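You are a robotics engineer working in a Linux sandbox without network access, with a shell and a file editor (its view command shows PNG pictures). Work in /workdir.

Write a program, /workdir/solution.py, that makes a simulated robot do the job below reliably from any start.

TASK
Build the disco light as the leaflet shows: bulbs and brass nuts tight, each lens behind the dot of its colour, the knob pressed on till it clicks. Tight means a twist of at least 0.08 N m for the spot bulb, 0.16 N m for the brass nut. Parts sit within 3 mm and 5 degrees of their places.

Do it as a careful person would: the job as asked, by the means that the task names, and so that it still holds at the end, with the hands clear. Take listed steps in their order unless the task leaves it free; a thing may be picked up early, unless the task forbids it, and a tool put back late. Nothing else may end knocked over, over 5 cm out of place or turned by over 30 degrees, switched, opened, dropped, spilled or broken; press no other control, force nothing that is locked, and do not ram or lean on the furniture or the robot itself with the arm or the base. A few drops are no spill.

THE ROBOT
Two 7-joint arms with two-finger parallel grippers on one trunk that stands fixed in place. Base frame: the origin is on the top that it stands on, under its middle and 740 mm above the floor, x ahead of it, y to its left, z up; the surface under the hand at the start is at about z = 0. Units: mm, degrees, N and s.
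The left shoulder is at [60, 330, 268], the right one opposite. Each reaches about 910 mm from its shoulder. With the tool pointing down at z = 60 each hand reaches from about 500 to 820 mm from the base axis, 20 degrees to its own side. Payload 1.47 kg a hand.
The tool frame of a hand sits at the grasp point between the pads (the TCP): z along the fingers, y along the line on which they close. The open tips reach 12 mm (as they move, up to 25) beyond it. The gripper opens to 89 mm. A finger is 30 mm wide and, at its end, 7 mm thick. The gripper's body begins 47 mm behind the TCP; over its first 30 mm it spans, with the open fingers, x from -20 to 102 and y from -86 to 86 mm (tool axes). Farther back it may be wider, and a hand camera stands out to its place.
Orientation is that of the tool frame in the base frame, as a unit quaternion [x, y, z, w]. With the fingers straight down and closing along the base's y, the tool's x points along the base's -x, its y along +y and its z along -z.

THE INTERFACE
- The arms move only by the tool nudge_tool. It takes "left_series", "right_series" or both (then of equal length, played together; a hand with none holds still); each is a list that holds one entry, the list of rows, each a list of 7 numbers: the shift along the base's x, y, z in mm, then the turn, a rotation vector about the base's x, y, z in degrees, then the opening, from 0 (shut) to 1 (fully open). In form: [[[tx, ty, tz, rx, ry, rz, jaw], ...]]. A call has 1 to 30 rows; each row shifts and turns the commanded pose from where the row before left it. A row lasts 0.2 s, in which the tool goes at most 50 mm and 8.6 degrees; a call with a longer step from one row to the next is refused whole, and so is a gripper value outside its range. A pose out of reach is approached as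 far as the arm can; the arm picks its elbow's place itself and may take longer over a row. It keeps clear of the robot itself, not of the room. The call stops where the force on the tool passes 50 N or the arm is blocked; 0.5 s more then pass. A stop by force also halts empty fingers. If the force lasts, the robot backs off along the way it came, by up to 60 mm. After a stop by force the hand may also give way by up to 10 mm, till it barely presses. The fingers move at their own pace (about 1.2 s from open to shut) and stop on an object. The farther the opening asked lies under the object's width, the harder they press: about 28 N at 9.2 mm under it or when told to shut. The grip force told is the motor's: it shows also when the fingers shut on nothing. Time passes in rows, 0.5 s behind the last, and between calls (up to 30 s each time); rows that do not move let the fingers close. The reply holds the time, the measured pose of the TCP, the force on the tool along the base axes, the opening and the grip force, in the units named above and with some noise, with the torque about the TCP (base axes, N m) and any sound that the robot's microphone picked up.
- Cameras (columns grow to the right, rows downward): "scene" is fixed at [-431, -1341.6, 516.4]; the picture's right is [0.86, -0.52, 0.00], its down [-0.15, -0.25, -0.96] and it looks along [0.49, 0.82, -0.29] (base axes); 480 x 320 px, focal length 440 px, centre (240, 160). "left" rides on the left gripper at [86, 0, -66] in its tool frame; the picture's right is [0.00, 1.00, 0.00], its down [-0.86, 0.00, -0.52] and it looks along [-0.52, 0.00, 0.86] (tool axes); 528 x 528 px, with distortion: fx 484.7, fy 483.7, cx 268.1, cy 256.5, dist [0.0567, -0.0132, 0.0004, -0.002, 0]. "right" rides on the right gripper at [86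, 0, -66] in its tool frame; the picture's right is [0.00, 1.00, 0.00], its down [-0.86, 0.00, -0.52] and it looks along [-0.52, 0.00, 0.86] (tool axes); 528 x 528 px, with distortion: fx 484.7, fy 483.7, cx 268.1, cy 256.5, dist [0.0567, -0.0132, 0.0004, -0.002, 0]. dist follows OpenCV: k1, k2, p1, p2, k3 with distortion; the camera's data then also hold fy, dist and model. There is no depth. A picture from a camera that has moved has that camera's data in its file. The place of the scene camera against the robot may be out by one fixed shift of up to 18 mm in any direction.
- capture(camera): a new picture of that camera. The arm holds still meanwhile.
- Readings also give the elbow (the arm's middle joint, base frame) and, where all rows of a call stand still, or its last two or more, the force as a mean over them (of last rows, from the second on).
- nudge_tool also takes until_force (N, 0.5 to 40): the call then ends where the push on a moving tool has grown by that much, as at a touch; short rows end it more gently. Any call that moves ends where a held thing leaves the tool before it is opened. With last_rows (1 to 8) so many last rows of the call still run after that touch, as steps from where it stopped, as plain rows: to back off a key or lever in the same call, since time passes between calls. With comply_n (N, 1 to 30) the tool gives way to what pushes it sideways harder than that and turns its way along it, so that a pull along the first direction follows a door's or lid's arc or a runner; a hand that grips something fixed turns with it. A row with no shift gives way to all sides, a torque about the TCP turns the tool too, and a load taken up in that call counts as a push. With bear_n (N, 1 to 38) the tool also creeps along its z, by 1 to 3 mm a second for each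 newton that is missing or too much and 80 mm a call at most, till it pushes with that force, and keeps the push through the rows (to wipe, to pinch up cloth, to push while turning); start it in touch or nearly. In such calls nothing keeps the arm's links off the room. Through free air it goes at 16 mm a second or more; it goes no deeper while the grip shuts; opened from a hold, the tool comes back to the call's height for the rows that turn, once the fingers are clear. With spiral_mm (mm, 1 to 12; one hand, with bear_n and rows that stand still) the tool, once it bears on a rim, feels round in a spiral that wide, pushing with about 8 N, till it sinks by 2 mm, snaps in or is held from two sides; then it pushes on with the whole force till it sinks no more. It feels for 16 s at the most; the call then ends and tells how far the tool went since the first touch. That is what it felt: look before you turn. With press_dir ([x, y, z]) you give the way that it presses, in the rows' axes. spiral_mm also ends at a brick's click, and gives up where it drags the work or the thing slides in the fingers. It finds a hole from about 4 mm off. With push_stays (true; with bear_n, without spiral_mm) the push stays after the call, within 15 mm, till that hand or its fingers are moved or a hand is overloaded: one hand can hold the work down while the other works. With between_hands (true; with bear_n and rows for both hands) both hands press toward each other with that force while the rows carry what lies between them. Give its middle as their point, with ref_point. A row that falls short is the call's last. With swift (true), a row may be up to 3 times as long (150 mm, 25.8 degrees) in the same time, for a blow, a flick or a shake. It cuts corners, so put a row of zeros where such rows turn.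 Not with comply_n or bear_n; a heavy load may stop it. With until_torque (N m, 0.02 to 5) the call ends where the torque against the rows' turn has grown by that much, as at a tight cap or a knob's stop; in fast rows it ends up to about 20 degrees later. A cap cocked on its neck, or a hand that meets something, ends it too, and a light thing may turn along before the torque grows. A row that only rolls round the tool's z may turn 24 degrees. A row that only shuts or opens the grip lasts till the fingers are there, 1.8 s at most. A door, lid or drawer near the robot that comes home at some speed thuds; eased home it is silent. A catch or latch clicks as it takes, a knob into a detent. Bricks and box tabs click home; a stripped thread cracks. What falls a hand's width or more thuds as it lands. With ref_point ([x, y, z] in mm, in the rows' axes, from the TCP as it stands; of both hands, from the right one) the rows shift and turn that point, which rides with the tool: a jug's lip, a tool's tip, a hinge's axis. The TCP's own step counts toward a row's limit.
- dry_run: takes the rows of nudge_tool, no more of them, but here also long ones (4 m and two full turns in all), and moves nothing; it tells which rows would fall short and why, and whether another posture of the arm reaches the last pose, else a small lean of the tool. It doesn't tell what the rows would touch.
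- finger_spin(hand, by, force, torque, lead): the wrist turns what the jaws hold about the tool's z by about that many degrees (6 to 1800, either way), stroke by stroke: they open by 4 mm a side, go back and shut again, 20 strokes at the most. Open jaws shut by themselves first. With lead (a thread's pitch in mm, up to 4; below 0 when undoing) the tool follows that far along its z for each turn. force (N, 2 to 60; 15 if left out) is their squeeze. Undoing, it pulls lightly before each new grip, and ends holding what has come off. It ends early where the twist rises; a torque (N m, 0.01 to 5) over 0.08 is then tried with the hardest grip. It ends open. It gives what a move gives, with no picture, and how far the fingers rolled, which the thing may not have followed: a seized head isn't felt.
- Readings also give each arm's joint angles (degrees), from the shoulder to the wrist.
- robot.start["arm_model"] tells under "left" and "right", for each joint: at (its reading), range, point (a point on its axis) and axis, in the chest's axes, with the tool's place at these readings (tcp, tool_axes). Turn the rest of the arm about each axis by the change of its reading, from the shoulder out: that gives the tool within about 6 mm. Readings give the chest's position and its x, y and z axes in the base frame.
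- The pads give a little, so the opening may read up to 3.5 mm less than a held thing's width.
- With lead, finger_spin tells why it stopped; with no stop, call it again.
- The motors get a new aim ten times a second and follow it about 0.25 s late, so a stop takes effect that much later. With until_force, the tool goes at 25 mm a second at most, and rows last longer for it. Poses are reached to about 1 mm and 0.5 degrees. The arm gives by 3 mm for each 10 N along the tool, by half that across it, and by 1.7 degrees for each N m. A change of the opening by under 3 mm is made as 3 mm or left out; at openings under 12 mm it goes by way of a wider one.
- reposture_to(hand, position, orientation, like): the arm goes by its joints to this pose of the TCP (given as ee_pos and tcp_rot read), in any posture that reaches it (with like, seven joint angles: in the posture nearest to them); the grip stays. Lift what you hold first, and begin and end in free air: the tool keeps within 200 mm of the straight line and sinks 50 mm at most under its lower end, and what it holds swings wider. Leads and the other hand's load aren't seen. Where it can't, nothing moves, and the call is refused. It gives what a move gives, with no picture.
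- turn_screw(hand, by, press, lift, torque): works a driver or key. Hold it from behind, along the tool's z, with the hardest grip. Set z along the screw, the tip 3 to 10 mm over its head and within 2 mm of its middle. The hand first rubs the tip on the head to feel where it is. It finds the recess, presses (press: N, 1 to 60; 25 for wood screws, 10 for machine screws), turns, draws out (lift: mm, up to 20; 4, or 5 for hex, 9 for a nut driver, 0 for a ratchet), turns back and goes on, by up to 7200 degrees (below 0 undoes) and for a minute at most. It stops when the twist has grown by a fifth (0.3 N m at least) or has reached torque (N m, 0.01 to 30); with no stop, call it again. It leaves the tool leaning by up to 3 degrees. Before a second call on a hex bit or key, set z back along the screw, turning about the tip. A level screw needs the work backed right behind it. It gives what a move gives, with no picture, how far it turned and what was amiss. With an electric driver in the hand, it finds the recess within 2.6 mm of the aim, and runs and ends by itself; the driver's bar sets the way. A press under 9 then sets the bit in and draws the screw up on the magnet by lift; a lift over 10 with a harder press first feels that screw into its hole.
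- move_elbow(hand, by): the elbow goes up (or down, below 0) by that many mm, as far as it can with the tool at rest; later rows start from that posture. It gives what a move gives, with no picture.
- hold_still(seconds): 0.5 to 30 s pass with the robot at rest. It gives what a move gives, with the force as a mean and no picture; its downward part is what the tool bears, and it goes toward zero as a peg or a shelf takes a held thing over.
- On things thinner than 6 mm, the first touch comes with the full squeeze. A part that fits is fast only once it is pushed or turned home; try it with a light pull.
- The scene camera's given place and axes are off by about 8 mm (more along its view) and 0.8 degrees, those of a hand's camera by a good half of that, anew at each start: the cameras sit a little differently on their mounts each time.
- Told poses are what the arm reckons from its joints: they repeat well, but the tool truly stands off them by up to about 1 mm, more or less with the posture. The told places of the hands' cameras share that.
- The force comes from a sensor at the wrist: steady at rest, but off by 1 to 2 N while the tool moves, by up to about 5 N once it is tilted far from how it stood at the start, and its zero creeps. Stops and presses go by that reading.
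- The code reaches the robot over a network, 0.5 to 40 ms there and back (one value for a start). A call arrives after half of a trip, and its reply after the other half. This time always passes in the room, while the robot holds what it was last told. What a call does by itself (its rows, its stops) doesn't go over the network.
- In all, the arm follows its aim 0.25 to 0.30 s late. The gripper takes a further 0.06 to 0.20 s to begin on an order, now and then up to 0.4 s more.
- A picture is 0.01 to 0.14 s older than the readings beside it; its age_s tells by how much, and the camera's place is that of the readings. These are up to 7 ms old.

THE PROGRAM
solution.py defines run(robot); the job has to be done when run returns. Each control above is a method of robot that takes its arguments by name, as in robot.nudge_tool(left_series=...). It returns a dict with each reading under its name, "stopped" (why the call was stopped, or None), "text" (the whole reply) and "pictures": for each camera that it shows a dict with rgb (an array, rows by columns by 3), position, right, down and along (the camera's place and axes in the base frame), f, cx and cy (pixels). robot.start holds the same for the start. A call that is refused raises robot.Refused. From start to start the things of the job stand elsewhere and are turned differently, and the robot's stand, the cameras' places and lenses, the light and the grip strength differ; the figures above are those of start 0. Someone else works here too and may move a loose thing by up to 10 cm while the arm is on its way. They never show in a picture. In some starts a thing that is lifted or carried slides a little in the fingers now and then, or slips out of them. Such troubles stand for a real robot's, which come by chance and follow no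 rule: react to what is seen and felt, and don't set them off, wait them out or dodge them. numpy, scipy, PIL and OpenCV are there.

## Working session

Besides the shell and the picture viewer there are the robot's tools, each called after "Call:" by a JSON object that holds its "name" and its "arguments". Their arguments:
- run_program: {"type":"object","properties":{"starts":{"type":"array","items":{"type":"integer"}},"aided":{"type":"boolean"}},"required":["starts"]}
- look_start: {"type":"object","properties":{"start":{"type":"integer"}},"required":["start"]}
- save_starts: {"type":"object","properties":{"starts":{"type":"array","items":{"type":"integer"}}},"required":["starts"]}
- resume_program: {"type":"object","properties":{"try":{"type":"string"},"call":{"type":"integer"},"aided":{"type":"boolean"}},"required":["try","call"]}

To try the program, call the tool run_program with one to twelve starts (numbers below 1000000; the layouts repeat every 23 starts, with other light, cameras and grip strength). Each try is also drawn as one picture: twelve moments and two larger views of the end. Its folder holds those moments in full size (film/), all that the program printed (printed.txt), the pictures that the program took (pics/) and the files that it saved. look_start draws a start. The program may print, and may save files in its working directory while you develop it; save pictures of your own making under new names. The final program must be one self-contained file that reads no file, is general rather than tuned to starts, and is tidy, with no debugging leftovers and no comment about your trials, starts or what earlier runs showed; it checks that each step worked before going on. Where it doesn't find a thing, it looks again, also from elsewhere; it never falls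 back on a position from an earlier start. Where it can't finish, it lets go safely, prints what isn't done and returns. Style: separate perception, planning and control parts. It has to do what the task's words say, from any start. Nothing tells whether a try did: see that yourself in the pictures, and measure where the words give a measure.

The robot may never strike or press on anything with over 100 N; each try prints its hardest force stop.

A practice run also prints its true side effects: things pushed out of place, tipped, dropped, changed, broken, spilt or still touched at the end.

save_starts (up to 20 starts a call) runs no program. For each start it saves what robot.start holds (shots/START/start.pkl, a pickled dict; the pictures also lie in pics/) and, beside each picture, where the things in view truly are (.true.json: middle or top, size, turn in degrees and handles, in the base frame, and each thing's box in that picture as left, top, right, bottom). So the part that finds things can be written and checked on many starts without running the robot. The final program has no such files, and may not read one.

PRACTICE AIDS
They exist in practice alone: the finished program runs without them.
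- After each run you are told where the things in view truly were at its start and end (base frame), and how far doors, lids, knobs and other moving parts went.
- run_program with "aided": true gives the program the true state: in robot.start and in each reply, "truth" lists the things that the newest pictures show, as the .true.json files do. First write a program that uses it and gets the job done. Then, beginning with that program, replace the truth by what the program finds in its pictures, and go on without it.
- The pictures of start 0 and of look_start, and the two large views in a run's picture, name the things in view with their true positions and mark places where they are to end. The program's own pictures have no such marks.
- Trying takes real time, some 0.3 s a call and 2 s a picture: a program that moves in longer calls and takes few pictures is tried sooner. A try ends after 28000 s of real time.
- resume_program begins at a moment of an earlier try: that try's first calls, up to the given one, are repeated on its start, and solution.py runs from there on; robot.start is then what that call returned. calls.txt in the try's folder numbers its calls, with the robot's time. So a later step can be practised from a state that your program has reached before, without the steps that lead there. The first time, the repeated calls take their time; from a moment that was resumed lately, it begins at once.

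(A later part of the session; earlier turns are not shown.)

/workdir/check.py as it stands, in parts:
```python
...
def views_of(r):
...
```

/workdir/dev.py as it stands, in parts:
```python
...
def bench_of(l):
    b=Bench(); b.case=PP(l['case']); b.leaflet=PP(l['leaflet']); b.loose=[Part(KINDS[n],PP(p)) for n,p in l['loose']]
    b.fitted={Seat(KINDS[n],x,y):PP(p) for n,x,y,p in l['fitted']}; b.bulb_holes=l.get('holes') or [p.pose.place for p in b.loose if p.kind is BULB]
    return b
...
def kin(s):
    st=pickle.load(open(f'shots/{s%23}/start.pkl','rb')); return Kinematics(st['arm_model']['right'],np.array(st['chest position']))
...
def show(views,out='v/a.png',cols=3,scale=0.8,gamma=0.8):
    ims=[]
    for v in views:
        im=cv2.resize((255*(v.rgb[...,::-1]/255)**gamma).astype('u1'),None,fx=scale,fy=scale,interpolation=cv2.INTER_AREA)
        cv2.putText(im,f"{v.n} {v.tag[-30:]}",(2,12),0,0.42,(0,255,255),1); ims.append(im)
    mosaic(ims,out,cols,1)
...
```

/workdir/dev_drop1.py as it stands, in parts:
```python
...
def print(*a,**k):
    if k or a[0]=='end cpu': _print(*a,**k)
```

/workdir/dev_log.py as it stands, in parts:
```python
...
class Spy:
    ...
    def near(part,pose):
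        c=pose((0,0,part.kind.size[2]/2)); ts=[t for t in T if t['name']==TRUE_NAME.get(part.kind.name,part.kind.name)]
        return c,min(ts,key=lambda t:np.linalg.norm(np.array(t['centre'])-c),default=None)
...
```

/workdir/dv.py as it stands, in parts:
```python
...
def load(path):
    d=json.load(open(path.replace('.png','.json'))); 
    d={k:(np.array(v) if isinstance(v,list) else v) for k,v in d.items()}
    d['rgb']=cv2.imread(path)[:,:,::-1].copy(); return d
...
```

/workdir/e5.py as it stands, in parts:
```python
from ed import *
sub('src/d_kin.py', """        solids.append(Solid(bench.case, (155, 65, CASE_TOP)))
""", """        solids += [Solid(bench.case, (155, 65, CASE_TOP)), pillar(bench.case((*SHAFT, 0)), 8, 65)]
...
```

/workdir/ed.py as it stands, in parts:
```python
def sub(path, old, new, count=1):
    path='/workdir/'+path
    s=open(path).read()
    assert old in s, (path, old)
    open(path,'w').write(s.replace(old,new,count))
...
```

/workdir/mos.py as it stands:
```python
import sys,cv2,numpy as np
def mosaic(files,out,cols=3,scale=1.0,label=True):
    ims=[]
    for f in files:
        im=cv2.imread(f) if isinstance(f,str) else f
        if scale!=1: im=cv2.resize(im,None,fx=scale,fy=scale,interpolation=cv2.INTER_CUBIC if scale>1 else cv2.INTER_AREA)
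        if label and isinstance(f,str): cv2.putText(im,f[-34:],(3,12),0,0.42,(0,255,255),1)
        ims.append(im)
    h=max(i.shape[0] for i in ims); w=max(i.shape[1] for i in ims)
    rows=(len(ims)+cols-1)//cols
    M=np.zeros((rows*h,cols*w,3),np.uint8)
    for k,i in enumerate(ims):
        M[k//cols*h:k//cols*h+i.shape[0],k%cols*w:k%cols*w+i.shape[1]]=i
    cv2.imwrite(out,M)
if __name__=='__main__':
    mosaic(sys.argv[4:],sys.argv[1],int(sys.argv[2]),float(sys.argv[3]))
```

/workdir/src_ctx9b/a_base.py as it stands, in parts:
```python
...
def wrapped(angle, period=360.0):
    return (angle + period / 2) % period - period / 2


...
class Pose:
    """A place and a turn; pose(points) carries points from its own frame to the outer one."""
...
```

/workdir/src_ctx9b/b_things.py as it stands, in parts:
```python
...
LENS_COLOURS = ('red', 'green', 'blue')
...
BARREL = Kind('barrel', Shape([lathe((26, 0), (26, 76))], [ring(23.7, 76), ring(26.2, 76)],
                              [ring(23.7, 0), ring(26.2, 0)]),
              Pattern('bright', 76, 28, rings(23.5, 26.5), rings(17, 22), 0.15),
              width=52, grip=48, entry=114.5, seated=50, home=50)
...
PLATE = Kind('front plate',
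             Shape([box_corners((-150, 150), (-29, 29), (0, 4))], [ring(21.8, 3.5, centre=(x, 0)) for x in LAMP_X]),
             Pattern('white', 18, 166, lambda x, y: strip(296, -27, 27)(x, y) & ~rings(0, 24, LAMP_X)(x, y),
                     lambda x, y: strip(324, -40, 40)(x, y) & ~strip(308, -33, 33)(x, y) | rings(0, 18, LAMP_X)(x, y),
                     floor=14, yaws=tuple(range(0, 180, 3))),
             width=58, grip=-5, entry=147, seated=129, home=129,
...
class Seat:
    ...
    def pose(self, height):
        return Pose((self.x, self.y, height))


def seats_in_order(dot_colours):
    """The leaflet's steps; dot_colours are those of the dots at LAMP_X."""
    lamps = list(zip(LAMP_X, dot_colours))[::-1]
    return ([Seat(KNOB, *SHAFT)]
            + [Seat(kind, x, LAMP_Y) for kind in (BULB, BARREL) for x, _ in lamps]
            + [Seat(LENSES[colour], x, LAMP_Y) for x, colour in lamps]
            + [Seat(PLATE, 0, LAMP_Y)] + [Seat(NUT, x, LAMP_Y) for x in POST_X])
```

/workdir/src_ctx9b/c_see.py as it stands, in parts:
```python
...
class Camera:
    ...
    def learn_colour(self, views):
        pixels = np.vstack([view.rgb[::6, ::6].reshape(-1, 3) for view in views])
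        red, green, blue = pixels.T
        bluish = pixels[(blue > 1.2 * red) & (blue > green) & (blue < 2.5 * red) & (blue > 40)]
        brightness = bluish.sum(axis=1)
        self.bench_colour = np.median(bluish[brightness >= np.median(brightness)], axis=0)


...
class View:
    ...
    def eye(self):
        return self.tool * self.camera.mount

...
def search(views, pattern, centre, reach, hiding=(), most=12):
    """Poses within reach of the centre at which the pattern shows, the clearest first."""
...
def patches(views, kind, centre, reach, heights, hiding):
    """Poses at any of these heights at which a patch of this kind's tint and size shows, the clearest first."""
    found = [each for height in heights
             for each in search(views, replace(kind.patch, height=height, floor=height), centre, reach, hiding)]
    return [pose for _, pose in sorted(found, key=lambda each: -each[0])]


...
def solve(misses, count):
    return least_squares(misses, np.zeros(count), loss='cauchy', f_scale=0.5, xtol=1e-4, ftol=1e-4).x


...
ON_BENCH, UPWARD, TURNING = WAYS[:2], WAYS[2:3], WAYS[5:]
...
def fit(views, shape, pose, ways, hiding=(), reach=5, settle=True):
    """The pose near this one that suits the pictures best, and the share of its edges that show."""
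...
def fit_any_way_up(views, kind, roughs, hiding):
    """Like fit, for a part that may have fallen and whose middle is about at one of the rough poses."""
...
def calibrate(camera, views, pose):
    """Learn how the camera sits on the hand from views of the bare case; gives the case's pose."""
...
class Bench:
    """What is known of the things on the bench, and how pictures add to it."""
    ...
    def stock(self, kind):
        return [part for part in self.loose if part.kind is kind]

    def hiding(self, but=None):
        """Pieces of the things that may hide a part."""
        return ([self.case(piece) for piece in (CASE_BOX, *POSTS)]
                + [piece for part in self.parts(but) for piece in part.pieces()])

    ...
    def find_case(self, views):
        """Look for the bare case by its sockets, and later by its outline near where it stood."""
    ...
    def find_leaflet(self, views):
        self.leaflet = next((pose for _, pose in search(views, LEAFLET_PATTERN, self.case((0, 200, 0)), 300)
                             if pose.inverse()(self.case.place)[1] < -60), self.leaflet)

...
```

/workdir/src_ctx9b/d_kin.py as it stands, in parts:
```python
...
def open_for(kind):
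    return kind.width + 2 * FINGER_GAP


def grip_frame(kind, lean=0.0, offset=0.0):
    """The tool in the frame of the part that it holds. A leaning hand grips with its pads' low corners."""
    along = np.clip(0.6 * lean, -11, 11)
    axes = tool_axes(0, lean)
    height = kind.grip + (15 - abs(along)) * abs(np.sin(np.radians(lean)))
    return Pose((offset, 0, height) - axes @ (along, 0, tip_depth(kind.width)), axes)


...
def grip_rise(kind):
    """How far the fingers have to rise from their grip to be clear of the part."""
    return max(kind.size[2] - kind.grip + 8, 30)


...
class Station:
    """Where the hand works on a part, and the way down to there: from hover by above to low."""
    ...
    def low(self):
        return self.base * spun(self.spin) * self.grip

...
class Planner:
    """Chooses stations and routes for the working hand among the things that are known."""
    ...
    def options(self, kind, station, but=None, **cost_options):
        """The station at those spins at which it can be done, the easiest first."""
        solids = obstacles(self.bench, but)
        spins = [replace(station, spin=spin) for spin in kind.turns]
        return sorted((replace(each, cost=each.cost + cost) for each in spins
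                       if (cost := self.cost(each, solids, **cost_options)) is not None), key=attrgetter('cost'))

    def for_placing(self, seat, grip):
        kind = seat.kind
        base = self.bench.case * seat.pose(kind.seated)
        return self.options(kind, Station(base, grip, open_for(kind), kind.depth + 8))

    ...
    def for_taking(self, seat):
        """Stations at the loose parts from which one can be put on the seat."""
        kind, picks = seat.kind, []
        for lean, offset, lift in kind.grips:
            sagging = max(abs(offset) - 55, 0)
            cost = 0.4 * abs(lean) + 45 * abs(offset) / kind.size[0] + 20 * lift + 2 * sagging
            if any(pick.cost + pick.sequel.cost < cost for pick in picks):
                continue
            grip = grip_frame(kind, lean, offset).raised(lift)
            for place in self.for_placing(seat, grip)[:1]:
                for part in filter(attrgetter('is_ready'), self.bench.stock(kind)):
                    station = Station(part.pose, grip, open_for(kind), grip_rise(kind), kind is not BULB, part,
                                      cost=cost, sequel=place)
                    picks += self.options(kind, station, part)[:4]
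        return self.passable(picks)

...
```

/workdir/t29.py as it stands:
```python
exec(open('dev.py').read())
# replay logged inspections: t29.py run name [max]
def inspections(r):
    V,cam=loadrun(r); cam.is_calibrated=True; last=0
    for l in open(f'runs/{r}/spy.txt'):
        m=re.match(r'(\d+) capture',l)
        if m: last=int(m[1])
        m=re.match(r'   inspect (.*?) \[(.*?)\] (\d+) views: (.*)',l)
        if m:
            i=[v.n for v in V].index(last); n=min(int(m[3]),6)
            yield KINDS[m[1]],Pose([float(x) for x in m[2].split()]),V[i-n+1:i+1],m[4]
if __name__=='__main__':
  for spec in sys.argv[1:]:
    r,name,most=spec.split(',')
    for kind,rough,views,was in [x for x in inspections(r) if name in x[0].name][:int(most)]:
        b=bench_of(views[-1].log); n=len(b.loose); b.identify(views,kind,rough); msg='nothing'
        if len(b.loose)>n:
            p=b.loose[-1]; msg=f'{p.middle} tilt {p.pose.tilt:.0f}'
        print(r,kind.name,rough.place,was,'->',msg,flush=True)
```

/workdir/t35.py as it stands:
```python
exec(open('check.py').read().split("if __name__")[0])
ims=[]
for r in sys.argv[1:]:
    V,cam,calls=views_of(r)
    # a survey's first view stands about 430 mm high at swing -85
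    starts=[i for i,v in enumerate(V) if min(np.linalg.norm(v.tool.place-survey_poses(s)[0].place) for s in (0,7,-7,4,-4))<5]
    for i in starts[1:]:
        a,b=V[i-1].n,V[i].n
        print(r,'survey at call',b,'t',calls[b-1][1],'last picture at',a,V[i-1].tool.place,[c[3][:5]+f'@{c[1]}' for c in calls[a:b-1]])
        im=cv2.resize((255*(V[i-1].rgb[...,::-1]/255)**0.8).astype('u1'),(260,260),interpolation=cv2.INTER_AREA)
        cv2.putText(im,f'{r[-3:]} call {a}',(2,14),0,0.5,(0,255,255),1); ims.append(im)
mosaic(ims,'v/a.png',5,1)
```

```bash
cd /workdir; cat > t39.py <<'EOF'
exec(open('dev.py').read())
# plate: best plans with and without turning it end for end
for s in map(int,sys.argv[1:]):
    for f in sorted(glob.glob(f'runs/0*_start*/log.pkl'),reverse=True):
        if int(f.split('start')[1].split('/')[0])%23!=s: continue
        try: l=[l for l in pickle.load(open(f,'rb')) if len(l.get('loose',[]))==13 and l.get('leaflet')][0]
        except Exception: continue
        b=bench_of(l); b.top=np.array([b.leaflet((0,300,0))]); P=Planner(b,kin(s)); seats=seats_in_order(LENS_COLOURS); seat=seats[-3]
        for t in seats[:-3]: b.loose.remove(b.stock(t.kind)[0]); b.fitted[t]=t.pose(t.kind.home)
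        part=b.stock(PLATE)[0]; res=[]
        for lean,offset,lift in PLATE.grips:
            if lift or abs(offset)>55: continue
            cost=0.4*abs(lean)+45*abs(offset)/150; grip=grip_frame(PLATE,lean,offset)
            for i,place in enumerate(P.for_placing(seat,grip)):
                for pick in P.options(PLATE,Station(part.pose,grip,open_for(PLATE),grip_rise(PLATE),True,part,cost=cost,sequel=place),part):
                    res.append((round(pick.cost+place.cost),abs(wrapped(pick.low.yaw-place.low.yaw))>90,i,lean,offset))
        res.sort(); print(s,'flip',next((r for r in res if r[1]),None),'straight',next((r for r in res if not r[1]),None),'straight, best place',next((r for r in res if not r[1] and not r[2]),None),flush=True); break
EOF
export OMP_NUM_THREADS=1; python3 t39.py 0 1 2 3 4 5 6 7 8 9 10 11 > /tmp/a.txt 2>&1 & python3 t39.py 12 13 14 15 16 17 18 19 20 21 22 > /tmp/b.txt 2>&1; wait; cat /tmp/a.txt /tmp/b.txt | sed 's/np.True_/T/g;s/np.False_/F/g;s/True/T/g;s/False/F/g'
```

```text
0 flip (13, T, 1, 0, 0) straight (10, F, 0, 0, 0) straight, best place (10, F, 0, 0, 0)
1 flip (12, T, 1, 0, 0) straight (11, F, 0, 0, 0) straight, best place (11, F, 0, 0, 0)
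2 flip (13, T, 1, 0, 0) straight (11, F, 0, 0, 0) straight, best place (11, F, 0, 0, 0)
3 flip (12, T, 1, 0, 0) straight (11, F, 0, 0, 0) straight, best place (11, F, 0, 0, 0)
4 flip (14, T, 1, 0, 0) straight (13, F, 0, 0, 0) straight, best place (13, F, 0, 0, 0)
5 flip (12, T, 1, 0, 0) straight (12, F, 0, 0, 0) straight, best place (12, F, 0, 0, 0)
6 flip (12, T, 1, 0, 0) straight (11, F, 0, 0, 0) straight, best place (11, F, 0, 0, 0)
7 flip (36, T, 0, -15, -55) straight (37, F, 1, -15, -55) straight, best place (38, F, 0, 15, 55)
8 flip (12, T, 1, 0, 0) straight (11, F, 0, 0, 0) straight, best place (11, F, 0, 0, 0)
9 flip (12, T, 1, 0, 0) straight (10, F, 0, 0, 0) straight, best place (10, F, 0, 0, 0)
10 flip (13, T, 1, 0, 0) straight (10, F, 0, 0, 0) straight, best place (10, F, 0, 0, 0)
11 flip (21, T, 1, 0, 0) straight (18, F, 0, 0, 0) straight, best place (18, F, 0, 0, 0)
12 flip (18, T, 1, 0, 0) straight (17, F, 0, 0, 0) straight, best place (17, F, 0, 0, 0)
13 flip (18, T, 1, 0, 0) straight (16, F, 0, 0, 0) straight, best place (16, F, 0, 0, 0)
14 flip (13, T, 1, 0, 0) straight (10, F, 0, 0, 0) straight, best place (10, F, 0, 0, 0)
15 flip (12, T, 1, 0, 0) straight (11, F, 0, 0, 0) straight, best place (11, F, 0, 0, 0)
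16 flip (15, T, 1, 0, 0) straight (10, F, 0, 0, 0) straight, best place (10, F, 0, 0, 0)
17 flip (12, T, 1, 0, 0) straight (11, F, 0, 0, 0) straight, best place (11, F, 0, 0, 0)
18 flip (13, T, 1, 0, 0) straight (11, F, 0, 0, 0) straight, best place (11, F, 0, 0, 0)
19 flip (13, T, 1, 0, 0) straight (10, F, 0, 0, 0) straight, best place (10, F, 0, 0, 0)
20 flip (13, T, 1, 0, 0) straight (11, F, 0, 0, 0) straight, best place (11, F, 0, 0, 0)
21 flip (13, T, 1, 0, 0) straight (11, F, 0, 0, 0) straight, best place (11, F, 0, 0, 0)
22 flip (14, T, 1, 0, 0) straight (9, F, 0, 0, 0) straight, best place (9, F, 0, 0, 0)
```

```bash
cd /workdir; cat > e6.py <<'EOF'
from ed import *
sub('src/d_kin.py', """                    picks += self.options(kind, station, part)[:4]
""", """                    for pick in self.options(kind, station, part)[:4]:
                        end_for_end = not kind.is_round and abs(wrapped(pick.low.yaw - place.low.yaw)) > 90
                        picks.append(replace(pick, cost=pick.cost + 20 * end_for_end))
""")
EOF
python3 e6.py; awk 'length>120' src/*.py; python3 build.py; rm -rf src_ctx9c; cp -r src src_ctx9c; python3 -c "import solution"
grep -h "SB the.*slipped" runs/0{2,3}*/printed.txt -B1 2>/dev/null | awk '/^DROP/{d=1;next} /^SB/{if(!d)print $3,$4; d=0; next} {d=0}' | sort | uniq -c
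```

```text
     10 barrel slipped
      2 front plate
      1 hand was
      1 knob slipped
      3 nut slipped
      1 red lens
```

Call:
{"name": "run_program", "arguments": {"starts": [168,152,153,154,156,158,160,161,162,163,164,165]}}

```text
start 168: the program ran to its end; ended at 1406 s after 565 calls; force stops 0; side effects: none; picture: runs/041_start168/film.png
truly, at the start (base frame, mm): disco light case middle [303.0, -187.0, 73.0], turned -55.0 degrees; lamp barrel middle [520.0, -282.0, 38.0], turned 15.0 degrees; red lens middle [598.0, -427.0, 14.0], turned 15.0 degrees; lamp barrel middle [608.0, -315.0, 38.0], turned 24.0 degrees; green lens middle [450.0, -345.0, 14.0], turned 51.0 degrees; lamp barrel middle [695.0, -385.0, 38.0], turned 40.0 degrees; blue lens middle [423.0, -435.0, 14.0], turned 26.0 degrees; front plate middle [62.0, 84.0, 16.0], turned -47.0 degrees; spot bulb middle [50.0, -170.0, 38.0], turned 62.0 degrees; spot bulb middle [103.0, -199.0, 38.0], turned 62.0 degrees; brass nut middle [285.0, -431.0, 8.0], turned 32.0 degrees; brass nut middle [521.0, -492.0, 8.0], turned 48.0 degrees; speed knob middle [377.0, -389.0, 10.0], turned 9.0 degrees; leaflet middle [506.0, -23.0, 133.0], turned -48.0 degrees
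truly, at the end (base frame, mm): disco light case middle [303.0, -187.0, 73.0], turned -55.0 degrees; lamp barrel middle [362.0, -236.0, 88.0], turned 14.0 degrees; red lens middle [276.0, -113.0, 132.0], turned 60.0 degrees; lamp barrel middle [276.0, -113.0, 88.0], turned 103.0 degrees; green lens middle [319.0, -175.0, 132.0], turned 92.0 degrees; lamp barrel middle [319.0, -175.0, 88.0], turned 31.0 degrees; blue lens middle [363.0, -236.0, 132.0], turned 54.0 degrees; front plate middle [319.0, -175.0, 131.0], turned -55.0 degrees; brass nut middle [397.0, -286.0, 141.0], turned -17.0 degrees; brass nut middle [241.0, -65.0, 141.0], turned -10.0 degrees; speed knob middle [290.0, -242.0, 62.0], turned 40.0 degrees; filter packet middle [205.0, 460.0, 15.0], turned -40.0 degrees
Trying again: the green lens slipped out of the fingers

start 152: the program ran to its end; ended at 1239 s after 521 calls; force stops 0; side effects: none; picture: runs/041_start152/film.png
truly, at the start (base frame, mm): disco light case middle [303.0, -253.0, 73.0], turned -93.0 degrees; lamp barrel middle [455.0, -368.0, 38.0], turned 0.0 degrees; red lens middle [242.0, -634.0, 14.0], turned -17.0 degrees; lamp barrel middle [388.0, -546.0, 38.0], turned -15.0 degrees; green lens middle [175.0, -364.0, 14.0], turned 28.0 degrees; lamp barrel middle [351.0, -641.0, 38.0], turned -26.0 degrees; blue lens middle [396.0, -459.0, 14.0], turned 9.0 degrees; front plate middle [363.0, 96.0, 16.0], turned -92.0 degrees; spot bulb middle [143.0, 80.0, 38.0], turned 38.0 degrees; spot bulb middle [180.0, 32.0, 38.0], turned 38.0 degrees; spot bulb middle [217.0, -15.0, 38.0], turned 38.0 degrees; brass nut middle [120.0, -496.0, 8.0], turned -3.0 degrees; brass nut middle [179.0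, -622.0, 8.0], turned 17.0 degrees; speed knob middle [300.0, -454.0, 10.0], turned -30.0 degrees; leaflet middle [620.0, -160.0, 133.0], turned -95.0 degrees; plate rest middle [363.0, 96.0, 7.0], turned -92.0 degrees
truly, at the end (base frame, mm): disco light case middle [303.0, -254.0, 73.0], turned -93.0 degrees; lamp barrel middle [328.0, -180.0, 88.0], turned 63.0 degrees; red lens middle [327.0, -180.0, 132.0], turned 83.0 degrees; lamp barrel middle [324.0, -255.0, 88.0], turned 61.0 degrees; green lens middle [324.0, -255.0, 132.0], turned 86.0 degrees; lamp barrel middle [320.0, -329.0, 88.0], turned 48.0 degrees; blue lens middle [320.0, -330.0, 132.0], turned 28.0 degrees; front plate middle [323.0, -254.0, 131.0], turned -93.0 degrees; brass nut middle [317.0, -389.0, 141.0], turned 10.0 degrees; speed knob middle [260.0, -289.0, 62.0], turned 70.0 degrees

start 153: the program ran to its end; ended at 1305 s after 526 calls; force stops 0; side effects: none; picture: runs/041_start153/film.png
truly, at the start (base frame, mm): disco light case middle [273.0, -246.0, 73.0], turned -81.0 degrees; lamp barrel middle [407.0, -473.0, 38.0], turned 9.0 degrees; red lens middle [163.0, -574.0, 14.0], turned 36.0 degrees; lamp barrel middle [354.0, -560.0, 38.0], turned 0.0 degrees; green lens middle [287.0, -469.0, 14.0], turned -16.0 degrees; lamp barrel middle [358.0, -672.0, 38.0], turned -21.0 degrees; blue lens middle [281.0, -544.0, 14.0], turned 0.0 degrees; front plate middle [368.0, 126.0, 16.0], turned -94.0 degrees; spot bulb middle [157.0, 105.0, 38.0], turned 32.0 degrees; spot bulb middle [188.0, 54.0, 38.0], turned 32.0 degrees; spot bulb middle [220.0, 4.0, 38.0], turned 32.0 degrees; brass nut middle [191.0, -507.0, 8.0], turned -7.0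 degrees; brass nut middle [90.0, -531.0, 8.0], turned -35.0 degrees; speed knob middle [122.0, -401.0, 10.0], turned -36.0 degrees; leaflet middle [587.0, -221.0, 133.0], turned -79.0 degrees; plate rest middle [368.0, 126.0, 7.0], turned -94.0 degrees
truly, at the end (base frame, mm): disco light case middle [272.0, -246.0, 73.0], turned -82.0 degrees; lamp barrel middle [282.0, -169.0, 88.0], turned 85.0 degrees; red lens middle [281.0, -169.0, 132.0], turned 126.0 degrees; lamp barrel middle [304.0, -317.0, 88.0], turned 16.0 degrees; green lens middle [292.0, -243.0, 132.0], turned 38.0 degrees; lamp barrel middle [293.0, -243.0, 88.0], turned 81.0 degrees; blue lens middle [303.0, -317.0, 132.0], turned 52.0 degrees; front plate middle [292.0, -244.0, 131.0], turned -82.0 degrees; brass nut middle [273.0, -109.0, 141.0], turned -45.0 degrees; brass nut middle [312.0, -376.0, 141.0], turned -20.0 degrees; speed knob middle [236.0, -289.0, 62.0], turned 37.0 degrees

start 154: the program ran to its end; ended at 1276 s after 508 calls; force stops 0; side effects: none; picture: runs/041_start154/film.png
truly, at the start (base frame, mm): disco light case middle [238.0, -246.0, 73.0], turned -103.0 degrees; lamp barrel middle [386.0, -414.0, 38.0], turned 26.0 degrees; red lens middle [306.0, -648.0, 14.0], turned -32.0 degrees; lamp barrel middle [470.0, -536.0, 38.0], turned 21.0 degrees; green lens middle [288.0, -473.0, 14.0], turned 15.0 degrees; lamp barrel middle [397.0, -653.0, 38.0], turned 0.0 degrees; blue lens middle [207.0, -544.0, 14.0], turned 14.0 degrees; front plate middle [311.0, 137.0, 16.0], turned -80.0 degrees; spot bulb middle [195.0, 119.0, 38.0], turned -9.0 degrees; spot bulb middle [186.0, 60.0, 38.0], turned -9.0 degrees; spot bulb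 middle [177.0, 0.0, 38.0], turned -9.0 degrees; brass nut middle [149.0, -448.0, 8.0], turned -25.0 degrees; brass nut middle [121.0, -509.0, 8.0], turned 13.0 degrees; speed knob middle [209.0, -478.0, 10.0], turned -4.0 degrees; leaflet middle [543.0, -271.0, 133.0], turned -89.0 degrees; bulb block middle [186.0, 60.0, 13.0], turned -99.0 degrees
truly, at the end (base frame, mm): disco light case middle [238.0, -245.0, 73.0], turned -102.0 degrees; lamp barrel middle [258.0, -250.0, 88.0], turned 72.0 degrees; red lens middle [274.0, -176.0, 132.0], turned 53.0 degrees; lamp barrel middle [274.0, -176.0, 88.0], turned 140.0 degrees; green lens middle [258.0, -250.0, 132.0], turned 79.0 degrees; lamp barrel middle [242.0, -323.0, 88.0], turned 76.0 degrees; blue lens middle [242.0, -323.0, 132.0], turned 72.0 degrees; front plate middle [258.0, -250.0, 131.0], turned -102.0 degrees; brass nut middle [228.0, -381.0, 141.0], turned 0.0 degrees; brass nut middle [287.0, -118.0, 141.0], turned 28.0 degrees; speed knob middle [189.0, -273.0, 62.0], turned 57.0 degrees

start 156: the program ran to its end; ended at 1258 s after 525 calls; force stops 0; side effects: none; picture: runs/041_start156/film.png
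truly, at the start (base frame, mm): disco light case middle [299.0, -255.0, 73.0], turned -87.0 degrees; lamp barrel middle [368.0, -474.0, 38.0], turned 16.0 degrees; red lens middle [334.0, -656.0, 14.0], turned 6.0 degrees; lamp barrel middle [394.0, -554.0, 38.0], turned -7.0 degrees; green lens middle [289.0, -462.0, 14.0], turned 7.0 degrees; lamp barrel middle [487.0, -525.0, 38.0], turned -37.0 degrees; blue lens middle [282.0, -584.0, 14.0], turned -2.0 degrees; front plate middle [304.0, 74.0, 16.0], turned -84.0 degrees; brass nut middle [190.0, -497.0, 8.0], turned -2.0 degrees; brass nut middle [193.0, -581.0, 8.0], turned -27.0 degrees; speed knob middle [194.0, -347.0, 10.0], turned 17.0 degrees; plate rest middle [304.0, 74.0, 7.0], turned -84.0 degrees; leaflet middle [610.0, -120.0, 133.0], turned -90.0 degrees
truly, at the end (base frame, mm): disco light case middle [298.0, -255.0, 73.0], turned -87.0 degrees; lamp barrel middle [324.0, -329.0, 88.0], turned 14.0 degrees; red lens middle [314.0, -179.0, 132.0], turned 74.0 degrees; lamp barrel middle [315.0, -179.0, 88.0], turned 75.0 degrees; green lens middle [318.0, -254.0, 132.0], turned 86.0 degrees; lamp barrel middle [319.0, -254.0, 88.0], turned 36.0 degrees; blue lens middle [323.0, -329.0, 132.0], turned 51.0 degrees; front plate middle [318.0, -254.0, 131.0], turned -86.0 degrees; brass nut middle [327.0, -389.0, 141.0], turned -7.0 degrees; brass nut middle [310.0, -119.0, 141.0], turned -14.0 degrees; speed knob middle [259.0, -295.0, 62.0], turned 57.0 degrees

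start 158: the program ran to its end; ended at 1395 s after 562 calls; force stops 0; side effects: none; picture: runs/041_start158/film.png
truly, at the start (base frame, mm): disco light case middle [297.0, -248.0, 73.0], turned -89.0 degrees; lamp barrel middle [409.0, -466.0, 38.0], turned -8.0 degrees; red lens middle [345.0, -639.0, 14.0], turned -22.0 degrees; lamp barrel middle [345.0, -555.0, 38.0], turned -1.0 degrees; green lens middle [329.0, -471.0, 14.0], turned -15.0 degrees; lamp barrel middle [477.0, -573.0, 38.0], turned -37.0 degrees; blue lens middle [255.0, -570.0, 14.0], turned -32.0 degrees; front plate middle [328.0, 80.0, 16.0], turned -89.0 degrees; spot bulb middle [200.0, 114.0, 38.0], turned 9.0 degrees; spot bulb middle [209.0, 55.0, 38.0], turned 9.0 degrees; brass nut middle [200.0, -499.0, 8.0], turned 2.0 degrees; brass nut middle [164.0, -575.0, 8.0], turned -27.0 degrees; speed knob middle [149.0, -382.0, 10.0], turned 34.0 degrees; plate rest middle [328.0, 80.0, 7.0], turned -89.0 degrees; leaflet middle [600.0, -159.0, 133.0], turned -95.0 degrees; bulb block middle [209.0, 55.0, 13.0], turned -81.0 degrees
truly, at the end (base frame, mm): disco light case middle [296.0, -249.0, 73.0], turned -89.0 degrees; lamp barrel middle [317.0, -248.0, 88.0], turned 59.0 degrees; red lens middle [315.0, -173.0, 132.0], turned 72.0 degrees; lamp barrel middle [315.0, -173.0, 88.0], turned 83.0 degrees; green lens middle [316.0, -248.0, 132.0], turned 28.0 degrees; lamp barrel middle [318.0, -323.0, 88.0], turned -25.0 degrees; blue lens middle [318.0, -323.0, 132.0], turned 20.0 degrees; front plate middle [315.0, -248.0, 131.0], turned -89.0 degrees; brass nut middle [319.0, -383.0, 141.0], turned -77.0 degrees; speed knob middle [255.0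, -287.0, 62.0], turned 83.0 degrees
Trying again: the barrel is not where it was

start 160: the program ran to its end; ended at 1403 s after 571 calls; force stops 0; side effects: none; picture: runs/041_start160/film.png
truly, at the start (base frame, mm): disco light case middle [203.0, -202.0, 73.0], turned -87.0 degrees; lamp barrel middle [320.0, -425.0, 38.0], turned -7.0 degrees; red lens middle [191.0, -586.0, 14.0], turned -22.0 degrees; lamp barrel middle [307.0, -510.0, 38.0], turned 4.0 degrees; green lens middle [341.0, -332.0, 14.0], turned 11.0 degrees; lamp barrel middle [392.0, -588.0, 38.0], turned 26.0 degrees; blue lens middle [209.0, -468.0, 14.0], turned 6.0 degrees; front plate middle [316.0, 169.0, 16.0], turned -104.0 degrees; spot bulb middle [165.0, 142.0, 38.0], turned 6.0 degrees; spot bulb middle [172.0, 82.0, 38.0], turned 6.0 degrees; brass nut middle [149.0, -492.0, 8.0], turned 13.0 degrees; brass nut middle [59.0, -498.0, 8.0], turned 27.0 degrees; speed knob middle [135.0, -398.0, 10.0], turned -10.0 degrees; leaflet middle [538.0, -265.0, 133.0], turned -82.0 degrees; plate rest middle [316.0, 169.0, 7.0], turned -104.0 degrees; bulb block middle [172.0, 82.0, 13.0], turned -84.0 degrees
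truly, at the end (base frame, mm): disco light case middle [203.0, -202.0, 73.0], turned -87.0 degrees; lamp barrel middle [219.0, -126.0, 88.0], turned 74.0 degrees; lamp barrel middle [224.0, -201.0, 88.0], turned 88.0 degrees; green lens middle [224.0, -201.0, 132.0], turned 59.0 degrees; lamp barrel middle [227.0, -276.0, 88.0], turned 112.0 degrees; blue lens middle [228.0, -275.0, 132.0], turned 67.0 degrees; front plate middle [223.0, -200.0, 131.0], turned -87.0 degrees; brass nut middle [231.0, -336.0, 141.0], turned 2.0 degrees
Trying again: the barrel is not where it was

start 161: the program ran to its end; ended at 1813 s after 736 calls; force stops 0; side effects: none; picture: runs/041_start161/film.png
truly, at the start (base frame, mm): disco light case middle [256.0, -249.0, 73.0], turned -87.0 degrees; lamp barrel middle [375.0, -472.0, 38.0], turned -12.0 degrees; red lens middle [169.0, -585.0, 14.0], turned -22.0 degrees; lamp barrel middle [471.0, -552.0, 38.0], turned 29.0 degrees; green lens middle [275.0, -475.0, 14.0], turned 1.0 degrees; lamp barrel middle [371.0, -630.0, 38.0], turned 21.0 degrees; blue lens middle [283.0, -555.0, 14.0], turned -1.0 degrees; front plate middle [234.0, 118.0, 16.0], turned -78.0 degrees; spot bulb middle [112.0, 4.0, 38.0], turned 5.0 degrees; spot bulb middle [118.0, -56.0, 38.0], turned 5.0 degrees; brass nut middle [168.0, -454.0, 8.0], turned -29.0 degrees; brass nut middle [159.0, -513.0, 8.0], turned -34.0 degrees; speed knob middle [139.0, -398.0, 10.0], turned 12.0 degrees; leaflet middle [527.0, -147.0, 133.0], turned -85.0 degrees; bulb block middle [118.0, -56.0, 13.0], turned -85.0 degrees
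truly, at the end (base frame, mm): disco light case middle [256.0, -249.0, 73.0], turned -87.0 degrees; lamp barrel middle [281.0, -322.0, 88.0], turned 75.0 degrees; red lens middle [272.0, -172.0, 132.0], turned 87.0 degrees; lamp barrel middle [272.0, -172.0, 88.0], turned 85.0 degrees; green lens middle [276.0, -247.0, 132.0], turned 53.0 degrees; lamp barrel middle [276.0, -248.0, 88.0], turned -3.0 degrees; blue lens middle [281.0, -323.0, 132.0], turned 48.0 degrees; front plate middle [276.0, -247.0, 131.0], turned -87.0 degrees; brass nut middle [284.0, -382.0, 141.0], turned -73.0 degrees; speed knob middle [217.0, -289.0, 62.0], turned 73.0 degrees
Trying again: the barrel slipped out of the fingers
Trying again: the barrel slipped out of the fingers
Trying again: the barrel is not to be seen

start 162: the program ran to its end; ended at 1291 s after 519 calls; force stops 0; side effects: none; picture: runs/041_start162/film.png
truly, at the start (base frame, mm): disco light case middle [322.0, -253.0, 73.0], turned -82.0 degrees; lamp barrel middle [358.0, -474.0, 38.0], turned -1.0 degrees; red lens middle [287.0, -665.0, 14.0], turned 18.0 degrees; lamp barrel middle [357.0, -548.0, 38.0], turned 0.0 degrees; green lens middle [275.0, -465.0, 14.0], turned 0.0 degrees; lamp barrel middle [409.0, -624.0, 38.0], turned -16.0 degrees; blue lens middle [216.0, -560.0, 14.0], turned 6.0 degrees; front plate middle [406.0, 106.0, 16.0], turned -117.0 degrees; spot bulb middle [118.0, 84.0, 38.0], turned 12.0 degrees; brass nut middle [94.0, -418.0, 8.0], turned 10.0 degrees; brass nut middle [144.0, -559.0, 8.0], turned 0.0 degrees; speed knob middle [214.0, -487.0, 10.0], turned 4.0 degrees; plate rest middle [406.0, 106.0, 7.0], turned -117.0 degrees;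 leaflet middle [543.0, -295.0, 133.0], turned -87.0 degrees; bulb block middle [130.0, 25.0, 13.0], turned -78.0 degrees
truly, at the end (base frame, mm): disco light case middle [323.0, -253.0, 73.0], turned -82.0 degrees; lamp barrel middle [332.0, -176.0, 88.0], turned 77.0 degrees; red lens middle [332.0, -177.0, 132.0], turned 97.0 degrees; lamp barrel middle [343.0, -250.0, 88.0], turned 104.0 degrees; green lens middle [343.0, -250.0, 132.0], turned 55.0 degrees; lamp barrel middle [353.0, -325.0, 88.0], turned 2.0 degrees; blue lens middle [353.0, -325.0, 132.0], turned 71.0 degrees; front plate middle [342.0, -251.0, 131.0], turned -82.0 degrees; brass nut middle [361.0, -384.0, 141.0], turned 34.0 degrees; brass nut middle [324.0, -117.0, 141.0], turned 26.0 degrees; speed knob middle [286.0, -296.0, 62.0], turned 42.0 degrees

start 163: the program ran to its end; ended at 1261 s after 516 calls; force stops 0; side effects: none; picture: runs/041_start163/film.png
truly, at the start (base frame, mm): disco light case middle [324.0, -247.0, 73.0], turned -88.0 degrees; red lens middle [272.0, -653.0, 14.0], turned 20.0 degrees; lamp barrel middle [462.0, -558.0, 38.0], turned 15.0 degrees; green lens middle [309.0, -449.0, 14.0], turned 7.0 degrees; lamp barrel middle [387.0, -640.0, 38.0], turned 7.0 degrees; blue lens middle [336.0, -530.0, 14.0], turned 14.0 degrees; front plate middle [286.0, 125.0, 16.0], turned -82.0 degrees; spot bulb middle [132.0, 38.0, 38.0], turned -8.0 degrees; spot bulb middle [124.0, -21.0, 38.0], turned -8.0 degrees; spot bulb middle [115.0, -80.0, 38.0], turned -8.0 degrees; brass nut middle [177.0, -615.0, 8.0], turned -30.0 degrees; speed knob middle [244.0, -457.0, 10.0], turned 11.0 degrees; leaflet middle [581.0, -133.0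, 133.0], turned -80.0 degrees; plate rest middle [286.0, 125.0, 7.0], turned -82.0 degrees; bulb block middle [124.0, -21.0, 13.0], turned -98.0 degrees
truly, at the end (base frame, mm): disco light case middle [323.0, -247.0, 73.0], turned -88.0 degrees; lamp barrel middle [346.0, -321.0, 88.0], turned -30.0 degrees; red lens middle [341.0, -171.0, 132.0], turned 123.0 degrees; lamp barrel middle [343.0, -246.0, 88.0], turned 92.0 degrees; green lens middle [344.0, -246.0, 132.0], turned 65.0 degrees; lamp barrel middle [340.0, -171.0, 88.0], turned 98.0 degrees; blue lens middle [346.0, -321.0, 132.0], turned 52.0 degrees; front plate middle [343.0, -246.0, 131.0], turned -88.0 degrees; brass nut middle [337.0, -111.0, 141.0], turned -14.0 degrees; speed knob middle [282.0, -286.0, 62.0], turned 61.0 degrees

start 164: the program ran to its end; ended at 1265 s after 510 calls; force stops 0; side effects: none; picture: runs/041_start164/film.png
truly, at the start (base frame, mm): disco light case middle [335.0, -248.0, 73.0], turned -81.0 degrees; lamp barrel middle [373.0, -465.0, 38.0], turned 17.0 degrees; red lens middle [300.0, -618.0, 14.0], turned -3.0 degrees; lamp barrel middle [426.0, -569.0, 38.0], turned 1.0 degrees; green lens middle [184.0, -345.0, 14.0], turned 15.0 degrees; lamp barrel middle [377.0, -645.0, 38.0], turned -20.0 degrees; blue lens middle [280.0, -510.0, 14.0], turned 3.0 degrees; front plate middle [374.0, 116.0, 16.0], turned -82.0 degrees; spot bulb middle [157.0, 53.0, 38.0], turned 17.0 degrees; brass nut middle [112.0, -447.0, 8.0], turned -31.0 degrees; brass nut middle [126.0, -512.0, 8.0], turned 22.0 degrees; speed knob middle [241.0, -450.0, 10.0], turned 20.0 degrees; leaflet middle [569.0, -179.0, 133.0], turned -94.0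 degrees; plate rest middle [374.0, 116.0, 7.0], turned -82.0 degrees; bulb block middle [175.0, -5.0, 13.0], turned -73.0 degrees
truly, at the end (base frame, mm): disco light case middle [335.0, -248.0, 73.0], turned -81.0 degrees; lamp barrel middle [356.0, -245.0, 88.0], turned 94.0 degrees; red lens middle [343.0, -171.0, 132.0], turned 71.0 degrees; lamp barrel middle [368.0, -319.0, 88.0], turned 13.0 degrees; green lens middle [355.0, -245.0, 132.0], turned 62.0 degrees; lamp barrel middle [343.0, -171.0, 88.0], turned 79.0 degrees; blue lens middle [367.0, -319.0, 132.0], turned 52.0 degrees; front plate middle [355.0, -246.0, 131.0], turned -80.0 degrees; brass nut middle [377.0, -378.0, 141.0], turned -5.0 degrees; brass nut middle [333.0, -112.0, 141.0], turned 3.0 degrees; speed knob middle [300.0, -292.0, 62.0], turned 63.0 degrees

start 165: the program ran to its end; ended at 1390 s after 578 calls; force stops 0; side effects: none; picture: runs/041_start165/film.png
truly, at the start (base frame, mm): disco light case middle [256.0, -251.0, 73.0], turned -80.0 degrees; lamp barrel middle [359.0, -476.0, 38.0], turned 5.0 degrees; red lens middle [149.0, -600.0, 14.0], turned 8.0 degrees; lamp barrel middle [361.0, -552.0, 38.0], turned 8.0 degrees; green lens middle [274.0, -465.0, 14.0], turned 2.0 degrees; lamp barrel middle [403.0, -635.0, 38.0], turned 3.0 degrees; blue lens middle [278.0, -597.0, 14.0], turned 17.0 degrees; front plate middle [448.0, 100.0, 16.0], turned -112.0 degrees; brass nut middle [155.0, -514.0, 8.0], turned -29.0 degrees; brass nut middle [79.0, -538.0, 8.0], turned 18.0 degrees; speed knob middle [214.0, -465.0, 10.0], turned 15.0 degrees; plate rest middle [448.0, 100.0, 7.0], turned -112.0 degrees; bulb block middle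 [182.0, 59.0, 13.0], turned -94.0 degrees; leaflet middle [567.0, -344.0, 133.0], turned -91.0 degrees
truly, at the end (base frame, mm): disco light case middle [256.0, -251.0, 73.0], turned -80.0 degrees; lamp barrel middle [264.0, -174.0, 88.0], turned 82.0 degrees; red lens middle [263.0, -173.0, 132.0], turned 134.0 degrees; lamp barrel middle [276.0, -248.0, 88.0], turned 114.0 degrees; green lens middle [276.0, -248.0, 132.0], turned 43.0 degrees; lamp barrel middle [289.0, -322.0, 88.0], turned 24.0 degrees; blue lens middle [288.0, -322.0, 132.0], turned 62.0 degrees; front plate middle [276.0, -247.0, 131.0], turned -80.0 degrees; brass nut middle [253.0, -115.0, 141.0], turned -99.0 degrees; brass nut middle [299.0, -381.0, 141.0], turned 23.0 degrees; speed knob middle [221.0, -295.0, 62.0], turned 66.0 degrees
Trying again: the barrel is not where it was
```

```bash
cd /workdir; export OMP_NUM_THREADS=1; python3 check.py 041_start15{2,3,4,6,8} 041_start168 > /tmp/a.txt 2>&1 & python3 check.py 041_start16{0,1,2,3,4,5} > /tmp/b.txt 2>&1; wait; cat /tmp/a.txt /tmp/b.txt | sed "s/\['red', 'green', 'blue'\]//; s/ (0\.[0-9]*)//g"; python3 t35.py 041_start161 | cut -c1-200; cat > t40.py <<'EOF'
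exec(open('check.py').read().split("if __name__")[0])
V,cam,calls=views_of(sys.argv[1]); a,b=map(int,sys.argv[2:4]); G=[v for v in V if a<=v.n<=b]
show(G,cols=int(sys.argv[4]),scale=float(sys.argv[5]))
EOF
```

```text
041_start152  5 | bulb -0.3, bulb -0.1, bulb -0.6, nut -0.7, nut -0.7
041_start153  5 | bulb +1.0, bulb +0.5, bulb -0.7, nut -0.8, nut +0.0
041_start154  5 | bulb +0.6, bulb -0.3, bulb +0.4, nut -1.0, nut +0.4
041_start156  5 | bulb -0.1, bulb -0.0, bulb +0.2, nut -0.1, nut -0.9
041_start158  5 | bulb +0.2, bulb +0.2, bulb -0.3, nut -0.7, nut -0.3
041_start168  5 | bulb -0.0, bulb +0.0, bulb -0.4, nut +0.2, nut +0.6
041_start160  5 | bulb +0.8, bulb -0.2, bulb +0.0, nut +0.2, nut +1.6
041_start161  5 | bulb +0.0, bulb -0.0, bulb -0.1, nut +0.2, nut +0.2
041_start162  5 | bulb -0.2, bulb -0.3, bulb -0.4, nut -0.1, nut +0.6
041_start163  5 | bulb +0.1, bulb -0.3, bulb -0.4, nut -0.3, nut -0.5
041_start164  5 | bulb -0.2, bulb +0.1, bulb -0.2, nut -0.9, nut +0.4
041_start165  5 | bulb -0.0, bulb -0.0, bulb -0.1, nut +0.8, nut +0.1
041_start161 survey at call 230 t 557.1 last picture at 223 [ 469.79 -552.28   71.5 ] ['nudge@549.1', 'nudge@550.2', 'repos@551.3', 'repos@553.5', 'repos@554.8', 'nudge@557.1']
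041_start161 survey at call 283 t 670.4 last picture at 277 [ 370.4  -630.87   71.91] ['nudge@663.4', 'nudge@664.6', 'repos@666.0', 'repos@668.0', 'nudge@670.3']
041_start161 survey at call 440 t 1022.8 last picture at 435 [ 274.68 -248.35  279.82] ['repos@1017.6', 'repos@1019.1', 'repos@1021.4', 'nudge@1022.7']
```

```bash
cd /workdir; cat > t41.py <<'EOF'
exec(open('check.py').read().split("if __name__")[0])
V,cam,calls=views_of('041_start161'); G=[v for v in V if 283<=v.n<=480]
print([(v.n,*np.round(v.tool.place).astype(int).tolist()) for v in G if v.n>305])
show([v for v in G if v.n>305 and not 440<=v.n<464][:35],cols=7,scale=0.36)
EOF
python3 t41.py
```

```text
[(306, 298, -779, 402), (308, 286, -666, 169), (310, 295, -726, 168), (312, 352, -749, 168), (314, 400, -711, 169), (316, 391, -650, 169), (318, 335, -628, 169), (322, 374, -473, 193), (324, 374, -472, 108), (327, 374, -473, 72), (332, 279, -322, 278), (335, 280, -323, 200), (341, 280, -323, 284), (347, 466, -558, 147), (350, 494, -511, 82), (353, 513, -478, 37), (366, 348, -564, 187), (368, 375, -620, 187), (370, 435, -624, 187), (372, 470, -574, 188), (374, 443, -518, 188), (376, 383, -514, 188), (381, 296, -790, 140), (383, 324, -733, 82), (387, 345, -689, 37), (399, 173, -636, 181), (401, 168, -697, 182), (404, 218, -731, 182), (406, 273, -705, 182), (408, 277, -644, 182), (410, 227, -610, 182), (414, 223, -673, 193), (417, 223, -672, 107), (420, 223, -672, 72), (426, 274, -248, 280), (429, 275, -248, 195), (435, 275, -248, 280), (440, 112, -661, 393), (443, 293, -571, 393), (445, 389, -395, 393), (447, 366, -193, 392), (449, 232, -42, 393), (451, 36, 6, 392), (454, 241, 145, 402), (457, 455, -10, 403), (459, 561, -250, 402), (462, 534, -513, 402), (464, 378, -725, 402), (466, 332, -555, 180), (468, 359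, -610, 181), (470, 420, -614, 181), (473, 454, -564, 181), (476, 428, -509, 181), (478, 367, -504, 181)]
```

View /workdir/v/a.png

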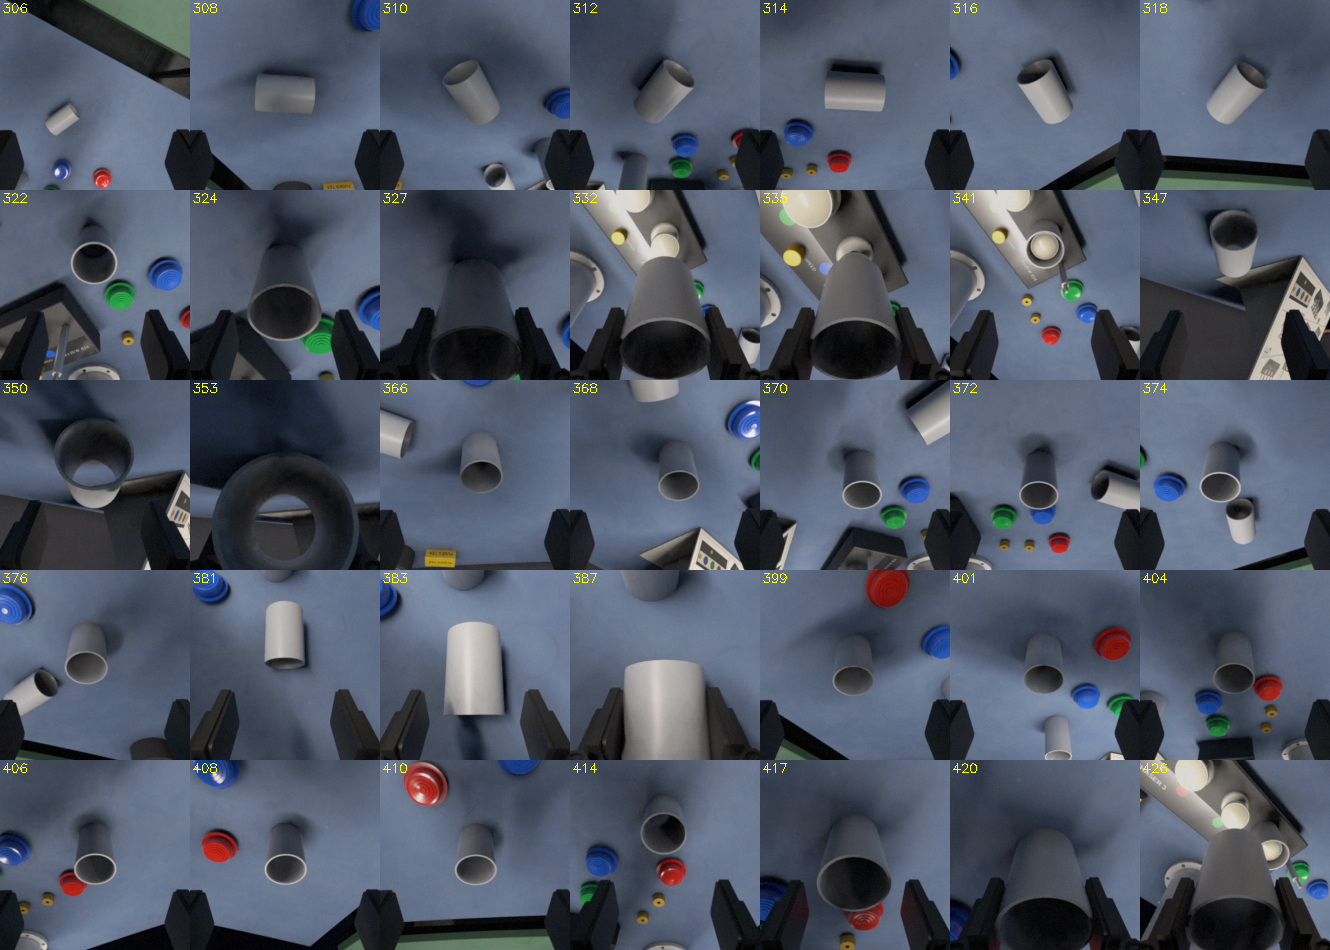

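```bash
cd /workdir; cat > t42.py <<'EOF'
exec(open('check.py').read().split("if __name__")[0])
V,cam,calls=views_of('041_start161'); b=Bench(); cam.learn_colour(V[:11]); b.find_case(V[:11]); b.case=calibrate(cam,V[:18],b.case); b.find_leaflet(V[:11])
G=[v for v in V if 366<=v.n<=376]
A=sum(np.eye(3)-np.outer(v.eye.axes[:,2],v.eye.axes[:,2]) for v in G); c=np.linalg.solve(A,sum((np.eye(3)-np.outer(v.eye.axes[:,2],v.eye.axes[:,2]))@v.eye.place for v in G)); print('aim',c)
up=search(G,BARREL.pattern,c,45); print('upright',[(round(s,2),p.place) for s,p in up])
print(fit(G,BARREL.shape,up[0][1],[ON_BENCH])[0].place,fit(G,BARREL.shape,up[0][1],[ON_BENCH])[1])
heights=np.arange(max(c[2]-24,2),c[2]+25,6); near=patches(G,BARREL,c,45,heights,b.hiding()); print([p.place for p in near[:4]])
for roughs in ([Pose(c)],near[:1],[Pose(c),near[0]],[up[0][1]*Pose(BARREL.middle)]):
    p,s=fit_any_way_up(G,BARREL,roughs,b.hiding()); print(p(BARREL.middle),round(p.tilt),s)
EOF
python3 t42.py; cat t29.py | tail -8 >/dev/null; python3 t29.py 037_start126,barrel,9 037_start130,barrel,9
```

```text
aim [ 408.89 -568.84   44.92]
upright [(0.47, array([ 392.89, -558.84,    0.  ]))]
[ 393.43 -559.84    0.  ] 0.9023932426091037
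[array([ 392.89, -556.84,   68.92]), array([ 392.89, -554.84,   62.92]), array([ 392.89, -556.84,   56.92]), array([ 392.89, -554.84,   50.92])]
[ 410.62 -569.84   34.23] 88 0.16027655562539284
[ 393.22 -559.37   61.07] 110 0.15678214914856137
[ 410.62 -569.84   34.23] 88 0.16027655562539284
[ 393.37 -559.75   38.17] 0 0.9099437148217636
037_start126 barrel [ 531. -278.   38.] z 38 tilt 0 (0) off 0.5 -> [ 530.88 -277.56   37.96] tilt 0
037_start126 barrel [ 390. -112.   26.] z 26 tilt 90 (90) off 0.3 -> [ 387.22 -112.15   26.04] tilt 90
037_start126 barrel [ 359. -575.   45.] nothing -> nothing
037_start126 barrel [ 349. -584.   38.] z 38 tilt 0 -> [ 348.77 -584.31   38.03] tilt 0
037_start130 barrel [ 242. -430.   26.] nothing -> nothing
037_start130 barrel [ 350. -518.   26.] z 25 tilt 90 (90) off 1.0 -> [ 351.62 -518.57   25.37] tilt 90
037_start130 barrel [ 223. -673.   44.] nothing -> nothing
037_start130 barrel [ 232. -688.   38.] z 38 tilt 0 (0) off 0.9 -> [ 231.88 -688.21   37.85] tilt 0
037_start130 barrel [ 258. -678.   26.] z 26 tilt 90 (90) off 0.4 -> [ 258.34 -678.12   25.88] tilt 90
037_start130 barrel [ 124. -718.   38.] z 38 tilt 0 (180) off 0.7 -> [ 124.29 -717.6    37.98] tilt 0
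```

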